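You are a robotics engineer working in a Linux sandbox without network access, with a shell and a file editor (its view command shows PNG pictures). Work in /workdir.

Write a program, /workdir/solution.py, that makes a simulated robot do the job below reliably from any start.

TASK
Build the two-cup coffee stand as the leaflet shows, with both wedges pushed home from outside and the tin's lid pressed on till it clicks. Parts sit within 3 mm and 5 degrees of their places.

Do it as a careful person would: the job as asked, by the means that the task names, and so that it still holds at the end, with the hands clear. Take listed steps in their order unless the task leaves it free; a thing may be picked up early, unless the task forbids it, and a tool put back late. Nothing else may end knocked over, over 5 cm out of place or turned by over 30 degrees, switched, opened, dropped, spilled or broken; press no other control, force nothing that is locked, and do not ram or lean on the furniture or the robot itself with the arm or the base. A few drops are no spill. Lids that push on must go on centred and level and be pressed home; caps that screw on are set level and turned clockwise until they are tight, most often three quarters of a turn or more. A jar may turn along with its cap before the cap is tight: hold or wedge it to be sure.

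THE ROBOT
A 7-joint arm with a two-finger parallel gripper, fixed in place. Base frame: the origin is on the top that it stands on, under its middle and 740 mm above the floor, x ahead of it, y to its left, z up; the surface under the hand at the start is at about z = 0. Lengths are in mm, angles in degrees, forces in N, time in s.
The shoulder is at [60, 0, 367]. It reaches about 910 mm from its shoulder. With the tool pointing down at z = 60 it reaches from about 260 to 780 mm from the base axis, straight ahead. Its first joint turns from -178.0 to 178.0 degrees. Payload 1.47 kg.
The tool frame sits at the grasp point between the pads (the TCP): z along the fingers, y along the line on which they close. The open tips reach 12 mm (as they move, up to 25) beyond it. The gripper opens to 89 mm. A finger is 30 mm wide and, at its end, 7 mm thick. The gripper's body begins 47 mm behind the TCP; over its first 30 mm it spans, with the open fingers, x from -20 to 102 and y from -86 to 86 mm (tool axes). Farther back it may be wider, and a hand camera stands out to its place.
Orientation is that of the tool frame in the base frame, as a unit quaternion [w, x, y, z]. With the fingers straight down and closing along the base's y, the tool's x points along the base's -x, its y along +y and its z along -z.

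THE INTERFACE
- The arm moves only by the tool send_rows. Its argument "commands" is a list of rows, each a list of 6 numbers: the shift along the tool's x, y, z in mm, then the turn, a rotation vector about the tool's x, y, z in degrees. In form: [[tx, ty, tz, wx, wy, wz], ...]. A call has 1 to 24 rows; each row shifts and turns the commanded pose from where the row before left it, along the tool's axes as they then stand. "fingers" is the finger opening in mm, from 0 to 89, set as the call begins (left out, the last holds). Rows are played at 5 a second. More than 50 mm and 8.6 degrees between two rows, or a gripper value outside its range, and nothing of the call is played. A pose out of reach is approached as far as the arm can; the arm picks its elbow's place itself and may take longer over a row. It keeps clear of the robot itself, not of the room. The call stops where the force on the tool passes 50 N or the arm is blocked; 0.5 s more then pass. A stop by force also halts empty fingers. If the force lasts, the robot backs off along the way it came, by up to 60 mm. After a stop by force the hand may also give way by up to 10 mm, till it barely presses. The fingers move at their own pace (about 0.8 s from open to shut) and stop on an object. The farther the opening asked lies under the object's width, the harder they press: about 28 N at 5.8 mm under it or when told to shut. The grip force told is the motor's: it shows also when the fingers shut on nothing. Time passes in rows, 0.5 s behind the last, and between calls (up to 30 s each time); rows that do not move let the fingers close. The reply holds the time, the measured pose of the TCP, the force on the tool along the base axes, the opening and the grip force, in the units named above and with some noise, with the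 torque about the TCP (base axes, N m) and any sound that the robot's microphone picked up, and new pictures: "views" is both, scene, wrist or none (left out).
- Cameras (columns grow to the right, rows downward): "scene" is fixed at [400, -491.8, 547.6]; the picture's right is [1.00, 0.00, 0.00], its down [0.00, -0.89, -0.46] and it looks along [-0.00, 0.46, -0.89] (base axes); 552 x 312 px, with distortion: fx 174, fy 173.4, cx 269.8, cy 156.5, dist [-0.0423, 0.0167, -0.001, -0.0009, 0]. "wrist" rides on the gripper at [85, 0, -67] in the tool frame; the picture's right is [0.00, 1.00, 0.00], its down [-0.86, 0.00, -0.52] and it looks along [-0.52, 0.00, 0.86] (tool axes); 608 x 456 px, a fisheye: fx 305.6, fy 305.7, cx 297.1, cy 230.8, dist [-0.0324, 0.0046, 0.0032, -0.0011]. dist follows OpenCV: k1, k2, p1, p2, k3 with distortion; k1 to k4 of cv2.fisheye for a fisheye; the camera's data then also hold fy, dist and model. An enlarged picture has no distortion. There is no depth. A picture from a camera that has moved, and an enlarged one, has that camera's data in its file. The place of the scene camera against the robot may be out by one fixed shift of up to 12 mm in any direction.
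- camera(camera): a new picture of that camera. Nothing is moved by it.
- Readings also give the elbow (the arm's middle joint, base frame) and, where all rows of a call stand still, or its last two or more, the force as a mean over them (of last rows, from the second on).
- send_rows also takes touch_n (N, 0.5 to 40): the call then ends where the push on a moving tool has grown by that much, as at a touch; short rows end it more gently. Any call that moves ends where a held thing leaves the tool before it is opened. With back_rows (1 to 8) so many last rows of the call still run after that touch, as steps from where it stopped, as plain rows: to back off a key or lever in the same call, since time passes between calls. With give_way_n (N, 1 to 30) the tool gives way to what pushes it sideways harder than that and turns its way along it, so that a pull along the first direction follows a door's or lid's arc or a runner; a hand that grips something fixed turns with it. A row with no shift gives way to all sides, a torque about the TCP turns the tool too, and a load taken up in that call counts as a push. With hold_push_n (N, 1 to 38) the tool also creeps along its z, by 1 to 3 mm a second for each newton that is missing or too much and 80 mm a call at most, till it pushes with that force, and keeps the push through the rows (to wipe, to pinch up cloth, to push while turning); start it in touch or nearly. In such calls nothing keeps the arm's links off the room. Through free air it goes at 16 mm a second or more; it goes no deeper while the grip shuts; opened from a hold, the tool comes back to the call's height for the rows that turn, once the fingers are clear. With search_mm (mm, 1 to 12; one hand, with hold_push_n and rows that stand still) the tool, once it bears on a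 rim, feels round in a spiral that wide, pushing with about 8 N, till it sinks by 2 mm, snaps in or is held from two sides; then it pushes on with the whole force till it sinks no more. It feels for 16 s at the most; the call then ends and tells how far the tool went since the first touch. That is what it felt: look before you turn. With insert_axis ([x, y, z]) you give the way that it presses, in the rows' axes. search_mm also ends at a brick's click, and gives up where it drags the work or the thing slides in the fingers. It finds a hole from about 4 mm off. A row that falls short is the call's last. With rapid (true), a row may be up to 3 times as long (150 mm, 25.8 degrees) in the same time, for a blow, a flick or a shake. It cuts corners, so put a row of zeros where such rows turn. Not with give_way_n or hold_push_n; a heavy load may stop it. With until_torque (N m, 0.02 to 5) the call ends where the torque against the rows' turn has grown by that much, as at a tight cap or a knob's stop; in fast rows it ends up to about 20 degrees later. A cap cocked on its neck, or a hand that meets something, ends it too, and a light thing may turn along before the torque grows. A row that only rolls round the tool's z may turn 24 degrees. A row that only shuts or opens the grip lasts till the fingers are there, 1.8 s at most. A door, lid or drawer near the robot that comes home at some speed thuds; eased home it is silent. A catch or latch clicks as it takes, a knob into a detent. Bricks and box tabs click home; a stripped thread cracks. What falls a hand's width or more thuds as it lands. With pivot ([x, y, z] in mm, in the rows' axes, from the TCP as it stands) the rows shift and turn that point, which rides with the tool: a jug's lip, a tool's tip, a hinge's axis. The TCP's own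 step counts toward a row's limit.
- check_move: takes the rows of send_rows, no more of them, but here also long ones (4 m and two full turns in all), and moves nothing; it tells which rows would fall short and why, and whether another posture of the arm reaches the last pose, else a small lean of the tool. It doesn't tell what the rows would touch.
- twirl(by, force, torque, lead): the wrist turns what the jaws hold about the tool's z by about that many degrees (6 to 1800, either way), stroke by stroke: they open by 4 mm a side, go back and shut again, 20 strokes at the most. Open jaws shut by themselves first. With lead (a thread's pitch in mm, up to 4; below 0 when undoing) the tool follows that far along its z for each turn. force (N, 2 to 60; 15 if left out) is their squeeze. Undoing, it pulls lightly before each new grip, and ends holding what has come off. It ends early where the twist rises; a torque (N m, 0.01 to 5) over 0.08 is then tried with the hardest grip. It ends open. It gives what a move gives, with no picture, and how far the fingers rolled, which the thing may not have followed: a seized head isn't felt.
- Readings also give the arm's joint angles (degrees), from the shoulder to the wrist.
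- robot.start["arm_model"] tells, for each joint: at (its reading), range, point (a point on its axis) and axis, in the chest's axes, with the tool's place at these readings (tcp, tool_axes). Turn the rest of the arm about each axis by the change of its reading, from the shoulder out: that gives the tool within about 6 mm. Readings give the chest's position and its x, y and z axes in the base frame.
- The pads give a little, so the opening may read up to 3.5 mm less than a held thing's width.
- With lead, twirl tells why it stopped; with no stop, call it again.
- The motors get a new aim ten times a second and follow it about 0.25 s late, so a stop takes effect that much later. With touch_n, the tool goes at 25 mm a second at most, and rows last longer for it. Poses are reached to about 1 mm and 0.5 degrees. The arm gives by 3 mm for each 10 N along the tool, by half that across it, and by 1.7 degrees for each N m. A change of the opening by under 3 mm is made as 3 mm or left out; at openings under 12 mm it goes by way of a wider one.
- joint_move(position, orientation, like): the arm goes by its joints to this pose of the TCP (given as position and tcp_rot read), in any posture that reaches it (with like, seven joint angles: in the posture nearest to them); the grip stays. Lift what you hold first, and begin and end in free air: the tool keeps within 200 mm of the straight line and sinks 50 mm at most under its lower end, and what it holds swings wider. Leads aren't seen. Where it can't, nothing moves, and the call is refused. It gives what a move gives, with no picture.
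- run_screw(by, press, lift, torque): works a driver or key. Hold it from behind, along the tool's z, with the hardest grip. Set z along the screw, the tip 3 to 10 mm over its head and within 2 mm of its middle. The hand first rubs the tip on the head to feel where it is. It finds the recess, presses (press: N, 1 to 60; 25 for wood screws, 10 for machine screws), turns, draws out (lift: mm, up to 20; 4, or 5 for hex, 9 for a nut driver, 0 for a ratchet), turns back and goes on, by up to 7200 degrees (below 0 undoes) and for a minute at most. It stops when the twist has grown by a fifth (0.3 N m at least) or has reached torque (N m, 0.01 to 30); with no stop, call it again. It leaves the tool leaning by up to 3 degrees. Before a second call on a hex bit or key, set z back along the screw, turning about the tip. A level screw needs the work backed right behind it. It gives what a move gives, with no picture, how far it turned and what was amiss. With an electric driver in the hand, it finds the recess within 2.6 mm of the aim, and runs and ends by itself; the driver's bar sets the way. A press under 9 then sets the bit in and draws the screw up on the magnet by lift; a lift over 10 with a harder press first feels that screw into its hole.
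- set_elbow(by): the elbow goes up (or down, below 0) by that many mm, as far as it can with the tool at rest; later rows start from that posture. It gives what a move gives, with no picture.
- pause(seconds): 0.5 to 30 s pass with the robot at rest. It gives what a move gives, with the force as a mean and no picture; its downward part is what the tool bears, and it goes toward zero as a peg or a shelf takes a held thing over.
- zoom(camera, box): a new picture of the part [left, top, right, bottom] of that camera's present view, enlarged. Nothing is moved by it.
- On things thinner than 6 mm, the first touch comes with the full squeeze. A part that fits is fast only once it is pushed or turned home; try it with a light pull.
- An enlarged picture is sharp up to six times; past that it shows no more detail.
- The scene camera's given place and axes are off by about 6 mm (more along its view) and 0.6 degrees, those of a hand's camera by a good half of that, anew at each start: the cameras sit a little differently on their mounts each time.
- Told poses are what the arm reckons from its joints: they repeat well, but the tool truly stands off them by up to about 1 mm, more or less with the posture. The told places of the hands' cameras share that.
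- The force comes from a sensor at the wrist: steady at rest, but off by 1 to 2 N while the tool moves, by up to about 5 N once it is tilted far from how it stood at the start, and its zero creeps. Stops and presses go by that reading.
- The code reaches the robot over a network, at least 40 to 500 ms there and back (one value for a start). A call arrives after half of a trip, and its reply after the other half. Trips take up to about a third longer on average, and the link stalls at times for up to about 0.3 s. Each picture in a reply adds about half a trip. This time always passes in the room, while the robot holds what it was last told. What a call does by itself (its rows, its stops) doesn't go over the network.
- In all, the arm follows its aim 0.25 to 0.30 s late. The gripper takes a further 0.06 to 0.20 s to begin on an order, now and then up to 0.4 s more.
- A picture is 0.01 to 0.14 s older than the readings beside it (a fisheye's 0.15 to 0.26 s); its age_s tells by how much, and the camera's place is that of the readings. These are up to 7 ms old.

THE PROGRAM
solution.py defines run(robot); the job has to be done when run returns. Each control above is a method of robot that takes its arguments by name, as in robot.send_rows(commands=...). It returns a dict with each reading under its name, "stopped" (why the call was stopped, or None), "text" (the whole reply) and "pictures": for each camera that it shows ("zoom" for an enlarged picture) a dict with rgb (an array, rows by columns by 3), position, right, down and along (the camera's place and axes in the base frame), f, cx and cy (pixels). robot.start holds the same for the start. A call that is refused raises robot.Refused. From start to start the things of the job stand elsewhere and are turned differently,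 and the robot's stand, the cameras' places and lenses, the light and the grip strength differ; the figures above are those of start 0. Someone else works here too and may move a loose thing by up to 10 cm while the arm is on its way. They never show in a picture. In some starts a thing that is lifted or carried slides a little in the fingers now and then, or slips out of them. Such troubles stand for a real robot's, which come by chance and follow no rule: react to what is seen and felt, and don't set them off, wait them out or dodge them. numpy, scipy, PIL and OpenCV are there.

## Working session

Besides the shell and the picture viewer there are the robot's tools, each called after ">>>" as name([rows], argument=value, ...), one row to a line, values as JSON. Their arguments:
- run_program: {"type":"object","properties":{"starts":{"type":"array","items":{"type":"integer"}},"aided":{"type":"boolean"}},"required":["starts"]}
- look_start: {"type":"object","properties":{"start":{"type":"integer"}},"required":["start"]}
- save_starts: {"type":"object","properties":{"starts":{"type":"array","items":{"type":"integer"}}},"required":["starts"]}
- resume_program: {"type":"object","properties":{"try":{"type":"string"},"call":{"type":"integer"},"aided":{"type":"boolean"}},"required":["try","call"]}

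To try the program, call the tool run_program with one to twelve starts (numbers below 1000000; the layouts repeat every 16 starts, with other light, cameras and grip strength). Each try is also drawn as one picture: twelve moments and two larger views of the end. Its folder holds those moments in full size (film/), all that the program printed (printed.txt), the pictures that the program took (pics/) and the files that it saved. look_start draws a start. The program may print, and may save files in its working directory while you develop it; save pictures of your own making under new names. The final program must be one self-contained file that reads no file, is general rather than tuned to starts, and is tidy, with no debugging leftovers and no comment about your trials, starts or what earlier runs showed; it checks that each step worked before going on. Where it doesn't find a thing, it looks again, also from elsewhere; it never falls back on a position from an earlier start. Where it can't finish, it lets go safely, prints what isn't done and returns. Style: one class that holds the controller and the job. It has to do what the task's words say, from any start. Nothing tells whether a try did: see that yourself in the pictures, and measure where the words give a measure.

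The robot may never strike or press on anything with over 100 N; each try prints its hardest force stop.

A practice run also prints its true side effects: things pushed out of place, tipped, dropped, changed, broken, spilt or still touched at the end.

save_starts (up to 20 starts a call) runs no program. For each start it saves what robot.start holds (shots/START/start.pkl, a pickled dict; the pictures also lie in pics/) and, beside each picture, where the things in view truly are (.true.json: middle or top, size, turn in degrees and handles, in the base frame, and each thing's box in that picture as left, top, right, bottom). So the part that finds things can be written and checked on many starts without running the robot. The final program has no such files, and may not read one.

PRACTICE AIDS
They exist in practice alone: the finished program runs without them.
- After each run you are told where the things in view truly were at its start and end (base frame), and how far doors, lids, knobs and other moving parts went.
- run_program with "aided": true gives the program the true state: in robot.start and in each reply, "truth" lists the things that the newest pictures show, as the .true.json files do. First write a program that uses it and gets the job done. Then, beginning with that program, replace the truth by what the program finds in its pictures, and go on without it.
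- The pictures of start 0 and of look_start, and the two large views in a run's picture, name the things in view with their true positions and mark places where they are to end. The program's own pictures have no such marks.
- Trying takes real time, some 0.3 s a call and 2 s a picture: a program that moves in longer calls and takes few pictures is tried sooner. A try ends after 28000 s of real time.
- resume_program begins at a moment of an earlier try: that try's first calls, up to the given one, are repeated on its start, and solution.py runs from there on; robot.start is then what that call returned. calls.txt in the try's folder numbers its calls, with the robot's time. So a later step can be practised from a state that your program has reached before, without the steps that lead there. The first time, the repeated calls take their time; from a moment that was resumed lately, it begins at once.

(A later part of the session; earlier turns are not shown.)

```bash
cd /workdir && ls && cat basic.py && cat runs/008_start3/printed.txt | cut -c1-260 | head -80
```

```text
basic.py
eng.py
kin.py
m1.py
m2.py
m3.py
m4.py
pics
runs
shots
solution.py
start0
tmp
tools.py
import numpy as np, cv2, pickle
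from scipy.spatial.transform import Rotation as Rot

def quatR(q): return Rot.from_quat([q[1],q[2],q[3],q[0]]).as_matrix()
def Rz(a): return Rot.from_euler('z',a,degrees=True).as_matrix()
def Ry(a): return Rot.from_euler('y',a,degrees=True).as_matrix()
def Rx(a): return Rot.from_euler('x',a,degrees=True).as_matrix()
DOWN=np.diag([-1.,1.,-1.])
def ori(yaw=0,tilt=0): return Rz(yaw)@Ry(-tilt)@DOWN

class Arm:
    def __init__(s,robot):
        s.r=robot; s.take(robot.start); s.n=0; s.log=[]
    def take(s,rep):
        if 'position' in rep:
            s.rep=rep; s.p=np.array(rep['position'],float); s.R=quatR(rep['tcp_rot'])
        return rep
    def rows(s,p,R,step=45,turn=8,p0=None,R0=None):
        p0=s.p if p0 is None else p0; R0=s.R if R0 is None else R0
        rv=Rot.from_matrix(R0.T@R).as_rotvec(); d=np.array(p,float)-p0
        n=int(max(1,np.ceil(np.linalg.norm(d)/step),np.ceil(np.degrees(np.linalg.norm(rv))/turn)))
        out=[];Rc=R0
        for i in range(n):
            out.append([float(v) for v in list(Rc.T@d/n)+list(np.degrees(rv)/n)])
            Rc=Rc@Rot.from_rotvec(rv/n).as_matrix()
        return out
    def go(s,p,R=None,step=45,turn=8,**kw):
        R=s.R if R is None else R
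        rows=s.rows(p,R,step,turn)
        while rows:
            rep=s.take(s.r.send_rows(commands=rows[:24],**kw)); rows=rows[24:]
            if rep['stopped']: print('STOP',rep['stopped']); break
        print('go',np.round(p,1),'->',s.p,'ang',round(np.degrees(Rot.from_matrix(s.R.T@R).magnitude()),2),'q',rep['joint angles'],'F',rep['force'],'t',rep['t'])
        return rep
    def pic(s,name,cam='wrist',box=None):
        rep=s.r.camera(camera=cam) if box is None else s.r.zoom(camera=cam,box=[int(b) for b in box])
        p=rep['pictures'][cam if box is None else 'zoom']
        d=dict(p); d['tcp']=s.p.copy(); d['R']=s.R.copy(); d['truth']=rep.get('truth'); d['text']=rep['text']
        pickle.dump(d,open(name+'.pkl','wb')); cv2.imwrite(name+'.png',p['rgb'][...,::-1])
        return rep
def fish(p,P):
    P=np.atleast_2d(np.array(P,float))-p['position']
    x,y,z=P@p['right'],P@p['down'],P@p['along']
    r=np.hypot(x,y); th=np.arctan2(r,z); k=p['dist']
    td=th*(1+k[0]*th**2+k[1]*th**4+k[2]*th**6+k[3]*th**8)
    return np.c_[p['f']*td*x/r+p['cx'],p['fy']*td*y/r+p['cy']]
CAM=np.array([85.,0,-67])
def view(a,name,T,dist,yaw=0,elev=90,off=12,half=(60,),extra=()):
    """camera looks at T from dist away, along azimuth yaw, elev below level; T lies off degrees over the picture's middle"""
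    T=np.array(T,float)
    d=Rz(yaw)@np.array([np.cos(np.radians(elev)),0,-np.sin(np.radians(elev))])
    C=T-d*dist
    R=ori(yaw,90-elev-31.1+off)
    p=C-R@CAM
    hi=max(a.p[2],p[2],300)
    a.go([a.p[0],a.p[1],hi]); a.go([p[0],p[1],hi],R); a.go(p,R)
    a.take(a.r.pause(seconds=0.5))
    rep=a.pic(name); w=rep['pictures']['wrist']
    for i,(TT,h) in enumerate([(T,h) for h in half]+list(extra)):
        u,v=fish(w,TT)[0]; hp=h/np.linalg.norm(TT-w['position'])*305
        try: a.pic(f'{name}_z{i}',box=[max(0,u-hp),max(0,v-hp),min(607,u+hp),min(455,v+hp)])
        except Exception as e: print(e)
from scipy.optimize import least_squares
def fk(m,q):
    R=np.eye(3);t=np.zeros(3)
    for a,p,q0,qi in zip(m['axis'],m['point'],m['at'],q):
        a=np.array(a);p=np.array(p)
        r=Rot.from_rotvec(a/np.linalg.norm(a)*np.radians(qi-q0)).as_matrix()
        t=R@(p-r@p)+t;R=R@r
    return R@m['tcp']+t+[0,0,367],R@np.array(m['tool_axes']).T
def ik(m,p,R):
    rg=np.array(m['range']); az=np.degrees(np.arctan2(p[1],p[0]-60))
    def f(q):
        pp,RR=fk(m,q)
        lim=np.maximum(0,25-np.minimum(q-rg[:,0],rg[:,1]-q))
        return np.r_[(pp-p)*3,Rot.from_matrix(RR.T@R).as_rotvec()*1000,lim*0.3,q[2]*0.05,q[4]*0.01]
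    best=None
    for j5 in (0,90,-90):
        for j7 in (-90,90):
            o=least_squares(f,[az,0,0,130,j5,40,j7],bounds=(rg[:,0]+2,rg[:,1]-2),max_nfev=60)
            if best is None or o.cost<best.cost: best=o
    return best.x,best.cost
def quat(R):
    q=Rot.from_matrix(R).as_quat(); return [float(q[3]),float(q[0]),float(q[1]),float(q[2])]
def jm(a,p,R):
    q,c=ik(a.r.start['arm_model'],np.array(p,float),R)
    try: rep=a.take(a.r.joint_move(position=[float(v) for v in p],orientation=quat(R),like=[float(v) for v in q]))
    except a.r.Refused as e: print('REFUSED',np.round(p),np.round(q),e); return
    print('jm',np.round(p,1),np.round(q),round(c,1),'->',a.p,'ang',round(np.degrees(Rot.from_matrix(a.R.T@R).magnitude()),2),rep['joint angles'],rep['t'],rep['stopped'])
    return rep
def shots(a,name,targets):
    a.take(a.r.pause(seconds=0.5))
    rep=a.pic(name); w=rep['pictures']['wrist']
    for i,(TT,h) in enumerate(targets):
        TT=np.array(TT,float)
        u,v=fish(w,TT)[0]; hp=h/np.linalg.norm(TT-w['position'])*305
        try: a.pic(f'{name}_z{i}',box=[max(0,u-hp),max(0,v-hp),min(607,u+hp),min(455,v+hp)])
        except Exception as e: print(e)
def view2(a,name,T,dist,yaw,elev,off,targets,hi=330):
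    T=np.array(T,float)
    d=Rz(yaw)@np.array([np.cos(np.radians(elev)),0,-np.sin(np.radians(elev))])
    R=ori(yaw,90-elev-31.1+off); p=T-d*dist-R@CAM
    if a.p[2]<hi-5: a.go([a.p[0],a.p[1],hi])
    if jm(a,[p[0],p[1],max(hi,p[2])],R) is None: return
    if p[2]<hi: a.go(p,R)
    shots(a,name,[(T,t) if np.isscalar(t) else t for t in targets])
jm [ 400. -260.  260.] [-27.  -9.   0. 145. -53.  40. 104.] 0.1 -> [ 399.9 -260.2  259.1] ang 0.21 [-27.6, -9.2, 0.9, 145.2, -52.7, 39.9, 103.7] 2.3 None
jm [ 400. -260.  260.] [-27.  -9.   0. 145. -53.  40.  14.] 0.1 -> [ 400.  -260.1  259.7] ang 0.17 [-22.3, -9.4, -4.2, 145.2, -54.2, 40.4, 14.9] 8.3 None
-- [185, 85, 45]
jm [290 100 330] [ 23. -46.  -0. 154.   0.  72.  14.] 0.0 -> [289.4  99.9 329.7] ang 0.13 [22.6, -46.4, 0.8, 154.2, 0.5, 72.1, 14.1] 11.6 None
would fall short: row 9, 10, 11, 12, 13, 14, 15 (row 9: joint 2, 4 at its end (1 is at the shoulder); short by 26.0 mm and 0.0 degrees; another posture of the arm reaches the last pose)
go [185  85 135] -> [198.3  88.1 158.4] ang 0.31 q [78.2, -115.7, -81.7, 181.3, -80.7, 115.5, 71.0] F [0.5, 0.0, 0.1] t 14.9
go [185  85  45] -> [199.   88.5 151.8] ang 0.82 q [78.4, -115.7, -84.7, 181.1, -83.5, 116.1, 70.6] F [0.2, 0.0, 0.1] t 15.8
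: [[1.0, 0.0, 0.0], [0.0, 1.0, 0.0], [0.0, 0.0, 1.0]]
go [185  85 135] -> [199.   88.5 151.8] ang 0.82 q [78.4, -115.7, -84.7, 181.1, -83.5, 116.1, 70.6] F [0.3, 0.0, 0.0] t 16.7
go [290 100 330] -> [289.9 100.4 330.4] ang 0.13 q [105.8, -87.4, -46.3, 147.6, -49.8, 109.3, 72.7] F [0.1, -0.1, -0.2] t 19.1
-- [190, 70, 45]
jm [290 100 330] [ 23. -46.  -0. 154.   0.  72.  25.] 0.0 -> [290.  100.1 330. ] ang 0.26 [24.1, -46.2, -0.3, 154.0, -0.4, 72.1, 26.0] 21.8 None
would fall short: row 8, 9, 10, 11, 12, 14, 15 (row 8: joint 2, 4 at its end (1 is at the shoulder); short by 7.0 mm and 0.0 degrees; another posture of the arm reaches the last pose)
go [190  70 135] -> [204.1  76.  162.5] ang 0.42 q [73.4, -115.4, -79.6, 181.4, -78.7, 114.9, 77.0] F [0.3, 0.2, 0.1] t 25.1
go [190  70  45] -> [205.8  75.4 155.9] ang 0.62 q [73.6, -115.5, -82.8, 181.1, -81.7, 115.7, 77.0] F [0.1, 0.4, -0.2] t 26.0
: [[1.0, 0.0, 0.0], [0.0, 1.0, 0.0], [0.0, 0.0, 1.0]]
go [190  70 135] -> [205.6  75.8 156.1] ang 0.52 q [73.6, -115.5, -82.7, 181.1, -81.6, 115.7, 77.1] F [0.0, 0.0, 0.0] t 26.9
go [290 100 330] -> [290.6  99.9 330. ] ang 0.26 q [103.6, -85.4, -46.5, 147.9, -49.0, 107.2, 81.8] F [0.0, 0.0, -0.1] t 29.3
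-- [195, -13, 55]
REFUSED [320 -20 330] [-66. -92.  35. 166.  58.  91. -59.] it found no way there; nothing moved
would fall short: row 6, 7, 8, 9, 10, 11, 12, 13, 14, 15, 16 (row 6: joint 2, 4 at its end (1 is at the shoulder); short by 17.0 mm and 2.0 degrees; no clear posture reaches the last pose from here; it does with the tool turned by [-2.0, 30.0, 0.0] degrees abo
go [195 -13 145] -> [239.9  39.9 231.6] ang 12.19 q [65.2, -115.7, -48.7, 181.0, -60.6, 108.6, 60.2] F [0.0, -0.1, 0.0] t 31.8
go [195 -13  55] -> [240.1  39.9 230.4] ang 12.19 q [65.0, -115.8, -49.1, 181.1, -60.9, 108.6, 60.1] F [0.1, -0.2, -0.2] t 32.7
: [[1.0, 0.0, 0.0], [0.0, 1.0, 0.0], [0.0, 0.0, 1.0]]
go [195 -13 145] -> [240.7  39.1 230.3] ang 12.19 q [64.8, -115.8, -49.3, 181.1, -61.1, 108.6, 59.9] F [0.1, -0.1, -0.2] t 33.6
go [320 -20 330] -> [319.6 -19.6 330.3] ang 0.42 q [59.5, -101.7, -39.5, 165.8, -59.9, 94.6, 41.5] F [-0.1, -0.5, -0.2] t 35.5
-- [195, -40, 55]
jm [320 -40 330] [ -9. -43.  -0. 152.   0.  71.  81.] 0.0 -> [319.8 -40.5 330. ] ang 0.16 [-8.0, -43.0, -0.6, 152.3, -0.5, 70.8, 81.6] 37.9 None
would fall short: row 8, 9, 10, 11, 12, 13, 14, 15 (row 8: joint 2, 4 at its end (1 is at the shoulder); short by 8.0 mm and 0.0 degrees; no clear posture reaches the last pose from here; it does with the tool turned by [-11.0, 11.0, 0.0] degrees about the bas
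go [195 -40 145] -> [215.1 -39.1 171.7] ang 0.23 q [32.9, -115.5, -74.7, 181.2, -74.2, 115.0, 124.0] F [0.2, -0.1, 0.0] t 41.1
go [195 -40  55] -> [215.  -39.6 168.5] ang 0.23 q [32.5, -115.8, -76.1, 181.4, -75.6, 115.5, 123.8] F [0.3, 0.0, 0.1] t 42.0
: [[1.0, 0.0, 0.0], [0.0, 1.0, 0.0], [0.0, 0.0, 1.0]]
go [195 -40 145] -> [214.  -40.3 167.3] ang 0.49 q [31.9, -115.6, -76.9, 181.2, -75.9, 115.4, 123.3] F [0.3, 0.1, 0.1] t 42.8
go [320 -40 330] -> [320.9 -39.3 330.1] ang 0.54 q [71.2, -81.8, -48.1, 146.3, -49.3, 104.6, 136.4] F [0.4, 0.1, -0.3] t 45.1
-- [135, -165, 55]
jm [ 200 -250  330] [-61. -37.  -0. 149.   0.  68.   7.] 0.0 -> [ 199.9 -249.5  329.8] ang 0.35 [-59.5, -37.6, -1.1, 149.3, -0.6, 68.2, 8.1] 48.7 None
every row is in reach
go [ 135 -165  145] -> [ 133.9 -165.6  145.3] ang 0.24 q [-27.4, -66.3, -66.3, 181.0, -66.8, 66.1, 41.5] F [0.3, 0.1, -0.5] t 52.3
go [ 135 -165   55] -> [ 134.6 -165.1   54.9] ang 0.31 q [-2.8, -58.3, -108.6, 174.7, -105.5, 57.0, 59.2] F [0.1, -0.1, 0.1] t 56.9
: [[1.0, 0.0, 0.0], [0.0, 1.0, 0.0], [0.0, 0.0, 1.0]]
go [ 135 -165  145] -> [ 135.1 -165.8  145.4] ang 0.31 q [-25.4, -70.6, -69.7, 180.6, -69.8, 70.2, 43.0] F [0.1, 0.2, -0.3] t 59.0
go [ 200 -250  330] -> [ 200.6 -250.   330.4] ang 0.21 q [3.5, -61.0, -47.1, 145.7, -39.9, 86.1, 46.9] F [0.1, 0.0, -0.1] t 61.5
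-- [128, -145, 55]
jm [ 200 -250  330] [  1. -92. -39. 167. -66.  86.  59.] 8.2 -> [ 200.  -249.8  329.8] ang 0.2 [0.0, -91.6, -39.4, 167.7, -66.1, 85.5, 58.5] 63.4 None
would fall short: row 3, 4, 5, 6, 7, 8, 9, 10, 11, 12, 13, 14, 15 (row 3: joint 2, 4 at its end (1 is at the shoulder); short by 4.0 mm and 0.0 degrees; no clear posture reaches the last pose from here)
go [ 128 -145  145] -> [ 178.1 -216.6  271.9] ang 0.16 q [-6.3, -116.1, -47.5, 181.3, -73.8, 99.3, 54.9] F [-1.0, -0.4, -0.7] t 64.8
go [ 128 -145   55] -> [ 178.  -217.   270.6] ang 0.3 q [-6.1, -115.7, -47.7, 181.3, -73.9, 99.3, 55.1] F [-1.2, -0.1, -0.6] t 65.6
: [[1.0, 0.0, 0.0], [0.0, 1.0, 0.0], [0.0, 0.0, 1.0]]
go [ 128 -145  145] -> [ 177.4 -215.8  269.9] ang 0.7 q [-5.9, -115.2, -47.6, 181.1, -73.6, 99.4, 55.3] F [-1.1, -0.1, -0.6] t 66.5
go [ 200 -250  330] -> [ 200.5 -251.1  330.4] ang 0.41 q [4.2, -94.1, -40.2, 166.8, -67.9, 89.8, 59.9] F [-1.3, -0.4, -0.7] t 67.7
```

```bash
cd /workdir && cat eng.py && cat tools.py && cat kin.py
```

```text
from tools import *
from scipy.spatial import ConvexHull
from scipy.spatial.transform import Rotation as Rot
from scipy.ndimage import gaussian_filter1d
np.set_printoptions(precision=2,suppress=True,linewidth=200)
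def pose(x=0,y=0,z=0,yaw=0,pitch=0,roll=0):
    T=np.eye(4);T[:3,:3]=Rot.from_euler('ZYX',[yaw,pitch,roll],degrees=True).as_matrix();T[:3,3]=x,y,z;return T
def twist(v):
    T=np.eye(4);T[:3,:3]=Rot.from_rotvec(v[3:],degrees=True).as_matrix();T[:3,3]=v[:3];return T
def tf(T,P): return np.asarray(P,float)@T[:3,:3].T+T[:3,3]
def ring(r,z,x=0,y=0,n=48):
    a=np.arange(n)*2*np.pi/n; return np.c_[x+r*np.cos(a),y+r*np.sin(a),np.full(n,z)]
def lathe(*rz,n=48): return np.vstack([ring(r,z,n=n) for r,z in rz])
def rect(x0,x1,y0,y1,z,c=0):
    if c: return np.array([[x0+c,y0,z],[x1-c,y0,z],[x1,y0+c,z],[x1,y1-c,z],[x1-c,y1,z],[x0+c,y1,z],[x0,y1-c,z],[x0,y0+c,z]],float)
    return np.array([[x0,y0,z],[x1,y0,z],[x1,y1,z],[x0,y1,z]],float)
def box(x0,x1,y0,y1,z0,z1,c=0): return np.vstack([rect(x0,x1,y0,y1,z0,c),rect(x0,x1,y0,y1,z1,c)])
def prism(xz,h): return np.array([[x,s*h,z] for x,z in xz for s in(-1,1)],float)
def build(pieces,loops=(),step=1.5):
    V=np.vstack(list(pieces)+list(loops)); E=[]; o=0; planes=[]
    for k,v in enumerate(pieces):
        h=ConvexHull(v); eq=h.equations; planes.append(np.unique(eq.round(4),axis=0))
        for f,(tri,nb) in enumerate(zip(h.simplices,h.neighbors)):
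            for j,g in enumerate(nb):
                if g>f and eq[f,:3]@eq[g,:3]<0.9999:
                    a,b=np.delete(tri,j); E.append((a+o,b+o,k,*eq[f,:3],*eq[g,:3]))
        o+=len(v)
    for v in loops:
        c=v.mean(0); up=np.cross(v[0]-c,v[1]-c); up/=np.linalg.norm(up)
        for i in range(len(v)):
            j=(i+1)%len(v); n=np.cross(up,v[j]-v[i]); E.append((i+o,j+o,-1,*up,*(n/np.linalg.norm(n))))
        o+=len(v)
    E=np.array(E); a,b=E[:,0].astype(int),E[:,1].astype(int)
    n=np.maximum(1,np.round(np.linalg.norm(V[a]-V[b],axis=1)/step)).astype(int)
    idx=np.repeat(np.arange(len(E)),n); t=np.concatenate([(np.arange(k)+.5)/k for k in n])[:,None]
    m=dict(a=a[idx],b=b[idx],t=t,own=E[idx,2],n0=E[idx,3:6],n1=E[idx,6:9])
    P=V[m['a']]*(1-t)+V[m['b']]*t; d=V[m['b']]-V[m['a']]; m['P']=P; m['d']=d/np.linalg.norm(d,axis=1,keepdims=True)
    keep=np.ones(len(P),bool)
    for k,eq in enumerate(planes): keep&=(m['own']==k)|(m['own']<0)|((P@eq[:,:3].T+eq[:,3]).max(1)>0.2)
    m={k:v[keep] for k,v in m.items()}; m['planes']=planes
    return m
def blocked(P,C,eq,margin):
    s0=P@eq[:,:3].T+eq[:,3]-margin; ds=(C-P)@eq[:,:3].T
    t=-s0/np.where(np.abs(ds)<1e-9,1e-9,ds)
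    return np.maximum(np.where(ds<0,t,0).max(1),0)<np.minimum(np.where(ds>=0,t,1).min(1),1)
def camT(p,cal=None):
    T=np.eye(4);T[:3,:3]=Rot.from_matrix(np.c_[p['right'],p['down'],p['along']]).as_matrix();T[:3,3]=p['position']
    return T if cal is None else T@twist(cal)
def fixed(p,cal):
    T=camT(p,cal); q=dict(p); q.update(position=T[:3,3],right=T[:3,0],down=T[:3,1],along=T[:3,2]); return q
def visible(m,T,p,crease=True,zmin=-1e9):
    C=tf(np.linalg.inv(T),p['position']); v=C-m['P']; v/=np.linalg.norm(v,axis=1,keepdims=True)
    f0,f1=(v*m['n0']).sum(1),(v*m['n1']).sum(1)
    sil=f0*f1<0; cr=(f0>0)&(f1>0)&((m['n0']*m['n1']).sum(1)<0.6)&crease
    ok=np.where(m['own']<0,f0>0.05,sil|cr)&(m['P'][:,2]>zmin)
    i=np.flatnonzero(ok)
    for eq in m['planes']: i=i[~blocked(m['P'][i],C,eq,-0.15)]
    n=np.cross(m['d'][i],v[i]); s=np.linalg.norm(n,axis=1); i,n=i[s>0.2],n[s>0.2]/s[s>0.2,None]
    n*=np.sign((n*(m['n0'][i]+m['n1'][i])).sum(1)+1e-9)[:,None]
    return i,tf(T,m['P'][i]),n@T[:3,:3].T,m['d'][i]@T[:3,:3].T
def profiles(p,P,n,d,reach,step=0.1):
    if 'img' not in p: p['img']=np.log(p['rgb'].astype(np.float32)+25)
    o=np.arange(-reach,reach+1e-6,step)
    G=0; ok=True
    for s in (-0.5,0,0.5):
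        uv=proj(p,(P+s*d)[:,None]+o[None,:,None]*n[:,None]).astype(np.float32)
        G=G+cv2.remap(p['img'],uv[...,0],uv[...,1],cv2.INTER_LINEAR,borderMode=cv2.BORDER_REPLICATE)/3
    c=uv[:,len(o)//2]; h,w=p['rgb'].shape[:2]
    ok=(c>4).all(1)&(c[:,0]<w-5)&(c[:,1]<h-5)
    px=np.median(np.linalg.norm(P-p['position'],axis=1))/p['f']
    sg=max(0.12,0.7*px)
    g=gaussian_filter1d(G,sg/step,axis=1,order=1)*(sg/step)*2.5
    lum=g.mean(2); g=np.sqrt(lum**2+3*((g-lum[...,None])**2).sum(2))
    return o,g,ok,px
def peaks(o,g,sig,gmin=0.025):
    pkk=(g[:,1:-1]>g[:,:-2])&(g[:,1:-1]>=g[:,2:])
    sc=np.where(pkk,g[:,1:-1]/(g[:,1:-1]+0.1)*np.exp(-0.5*(o[1:-1]/sig)**2),0)
    k=sc.argmax(1)+1; r=np.arange(len(g)); a,b,c=g[r,k-1],g[r,k],g[r,k+1]
    off=o[k]+(o[1]-o[0])*np.clip(0.5*(a-c)/(a-2*b+c-1e-9),-.5,.5)
    return off,np.where(b>gmin,sc.max(1),0)
def bundle(items,cal,calfree,sigs=(2,2,1.5,1,1,0.7,0.5,0.4,0.3,0.3,0.3),verbose=True,picfree=0):
    """items: dict(fn,par(dict),free(list),T,dof(list),pics)"""
    cal=np.array(cal,float)
    keys=sorted({tuple(p['position']) for it in items for p in it['pics']}); dp=np.zeros((len(keys),3))
    for sig in sigs:
        cols=6+sum(len(it['free'])+len(it['dof']) for it in items); c0=cols; cols+=3*len(keys); A=[];b=[];W=[];c=6
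        for it in items:
            pc,lp=it['fn'](**it['par']); m=build(pc,lp); V=np.vstack(list(pc)+list(lp)); dV=[]
            for k in it['free']:
                p2,l2=it['fn'](**{**it['par'],k:it['par'][k]+1e-3}); dV.append((np.vstack(list(p2)+list(l2))-V)*1e3)
            it['m']=m; it['res']=[]
            for p0 in it['pics']:
                kk=keys.index(tuple(p0['position']))
                p=fixed(p0,cal); p['position']=p['position']+dp[kk]; T=it['T']
                i,P,n,d=visible(m,T,p,zmin=it.get('zmin',-1e9))
                o,g,ok,px=profiles(p,P,n,d,2.5*sig+.5); p0['img']=p['img']
                off,w=peaks(o,g,sig); w=w*ok
                J=np.zeros((len(i),cols)); Rc=camT(p)[:3,:3]
                J[:,:3]=-n@Rc; J[:,3:6]=-np.radians(np.cross(P-p['position'],n)@Rc)
                J[:,c0+3*kk:c0+3*kk+3]=-n
                nl=n@T[:3,:3]; Jp=np.c_[nl,np.radians(np.cross(m['P'][i],nl))]
                J[:,c:c+len(it['dof'])]=Jp[:,it['dof']]
                for q,dv in enumerate(dV): J[:,c+len(it['dof'])+q]=((dv[m['a'][i]]*(1-m['t'][i])+dv[m['b'][i]]*m['t'][i])*nl).sum(1)
                A.append(J);b.append(off);W.append(w); it['res'].append((p,P,n,off,w,ok))
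            c+=len(it['free'])+len(it['dof'])
        A=np.vstack(A);b=np.concatenate(b);W=np.concatenate(W)
        reg=np.full(cols,0.05); reg[:6]=1e-3 if calfree else 1e9; reg[c0:]=1e9 if not picfree else picfree
        rhs=np.zeros(cols); rhs[c0:]=-reg[c0:]*dp.ravel()
        x=np.zeros(cols)
        for _ in range(5):
            w=W/(1+((b-A@x)/(0.5*sig))**2); x=np.linalg.solve(A.T@(A*w[:,None])+np.diag(reg),A.T@(w*b)+rhs)
        cal+=x[:6]; c=6; dp+=x[c0:].reshape(-1,3)
        for it in items:
            v=np.zeros(6); v[it['dof']]=x[c:c+len(it['dof'])]; it['T']=it['T']@twist(v); c+=len(it['dof'])
            for k in it['free']: it['par'][k]+=x[c]; c+=1
    if verbose:
        print('cal',cal)
        if picfree: print(np.c_[keys,dp])
        for it in items:
            print(it['fn'].__name__,it['T'][:3,3],Rot.from_matrix(it['T'][:3,:3]).as_euler('ZYX',degrees=True),{k:round(float(v),2) for k,v in it['par'].items()})
            print('   support',[round(float(((np.abs(off)<0.3)&(w>0)).sum()/max(1,ok.sum())),2) for p,P,n,off,w,ok in it['res']])
    return cal
def draw(r,scale=1):
    p,P,n,off,w,ok=r; im=cv2.resize(gam(p['rgb']),None,fx=scale,fy=scale)
    for uv,o_,w_ in zip(proj(p,P[ok]),off[ok],w[ok]):
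        cv2.circle(im,tuple(int(v) for v in (uv*scale+(scale-1)/2)*16),16,(0,255,0) if abs(o_)<0.3 and w_>0 else (255,0,255),-1,cv2.LINE_AA,4)
    return im
import pickle, json, numpy as np, cv2
def load(s): return pickle.load(open(f'/workdir/shots/{s}/start.pkl','rb'))
def truth(s):
    return json.load(open(f'/workdir/shots/{s}/pics/000_wrist.true.json'))['things']
def montage(ims, cols, path, scale=1.0):
    ims=[cv2.resize(i,None,fx=scale,fy=scale,interpolation=cv2.INTER_AREA if scale<1 else cv2.INTER_CUBIC) if scale!=1 else i for i in ims]
    h=max(i.shape[0] for i in ims); w=max(i.shape[1] for i in ims)
    rows=(len(ims)+cols-1)//cols
    out=np.zeros((rows*h,cols*w,3),np.uint8)
    for k,i in enumerate(ims):
        if i.ndim==2: i=np.dstack([i]*3)
        out[(k//cols)*h:(k//cols)*h+i.shape[0],(k%cols)*w:(k%cols)*w+i.shape[1]]=i
    cv2.imwrite(path,out[...,::-1])
def pk(path): return pickle.load(open(path,'rb'))
def proj(p,P):
    P=np.asarray(P,float)-p['position']
    x,y,z=P@p['right'],P@p['down'],P@p['along']
    if p.get('model')=='fisheye':
        r=np.hypot(x,y)+1e-9; th=np.arctan2(r,z); k=p['dist']
        td=th*(1+k[0]*th**2+k[1]*th**4+k[2]*th**6+k[3]*th**8)
        return np.stack([p['f']*td*x/r+p['cx'],p['fy']*td*y/r+p['cy']],-1)
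    x=x/z;y=y/z
    if p.get('model')=='radial':
        k=p['dist']; r2=x*x+y*y; g=1+k[0]*r2+k[1]*r2**2+k[4]*r2**3
        x,y=x*g+2*k[2]*x*y+k[3]*(r2+2*x*x),y*g+k[2]*(r2+2*y*y)+2*k[3]*x*y
    return np.stack([p['f']*x+p['cx'],p.get('fy',p['f'])*y+p['cy']],-1)
def ray(p,uv):
    uv=np.asarray(uv,float)
    x=(uv[...,0]-p['cx'])/p['f']; y=(uv[...,1]-p['cy'])/p.get('fy',p['f'])
    if p.get('model')=='fisheye':
        td=np.hypot(x,y)+1e-9; th=td.copy(); k=p['dist']
        for _ in range(10): th=td/(1+k[0]*th**2+k[1]*th**4+k[2]*th**6+k[3]*th**8)
        x,y,z=x/td*np.sin(th),y/td*np.sin(th),np.cos(th)
    else: z=np.ones_like(x)
    d=x[...,None]*p['right']+y[...,None]*p['down']+z[...,None]*p['along']
    return d/np.linalg.norm(d,axis=-1,keepdims=True)
def hit(p,uv,z):
    d=ray(p,uv); return p['position']+d*((z-p['position'][2])/d[...,2])[...,None]
def plane(p,o,u,v,w,h,res):
    a,b=np.meshgrid(np.arange(int(w/res))*res,np.arange(int(h/res))*res)
    P=np.array(o,float)+a[...,None]*np.array(u,float)+b[...,None]*np.array(v,float)
    m=proj(p,P).astype(np.float32)
    ok=(m[...,0]>=1)&(m[...,1]>=1)&(m[...,0]<p['rgb'].shape[1]-2)&(m[...,1]<p['rgb'].shape[0]-2)
    return cv2.remap(p['rgb'],m[...,0],m[...,1],cv2.INTER_CUBIC),ok
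def stitch(ps,o,u,v,w,h,res):
    out=None
    for p in ps:
        im,ok=plane(p,o,u,v,w,h,res)
        if out is None: out=im*0
        out[ok]=im[ok]
    return out
def save(path,im): cv2.imwrite(path,im[...,::-1] if im.ndim==3 else im)
def grid(im,x0,y0,res,step=10,sx=1,sy=1,lab=2):
    im=im.copy(); ov=im.copy()
    for k in range(-100,100):
        u=int(round((k*step-x0)*sx/res)); v=int(round((k*step-y0)*sy/res))
        if 0<=u<im.shape[1]: cv2.line(ov,(u,0),(u,im.shape[0]),(0,255,255),1)
        if 0<=v<im.shape[0]: cv2.line(ov,(0,v),(im.shape[1],v),(0,255,255),1)
    im=cv2.addWeighted(im,0.8,ov,0.2,0)
    for k in range(-100,100,lab):
        u=int(round((k*step-x0)*sx/res)); v=int(round((k*step-y0)*sy/res))
        if 0<=u<im.shape[1]: cv2.putText(im,str(k*step),(u-12,12),0,0.4,(255,255,0),1)
        if 0<=v<im.shape[0]: cv2.putText(im,str(k*step),(0,v+4),0,0.4,(255,255,0),1)
    return im
def gam(a,g=0.7): return np.clip((a/255.)**g*255,0,255).astype(np.uint8)
from tools import *
from scipy.spatial.transform import Rotation as Rot
def fk(m,q,all=False):
    R=np.eye(3);t=np.zeros(3);pts=[];ax=[]
    for a,p,q0,qi in zip(m['axis'],m['point'],m['at'],q):
        a=np.array(a);p=np.array(p)
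        pts.append(R@p+t+[0,0,367]);ax.append(R@a)
        r=Rot.from_rotvec(a/np.linalg.norm(a)*np.radians(qi-q0)).as_matrix()
        t=R@(p-r@p)+t;R=R@r
    o=R@m['tcp']+t+[0,0,367],R@np.array(m['tool_axes']).T
    return (*o,np.array(pts),np.array(ax)) if all else o
```

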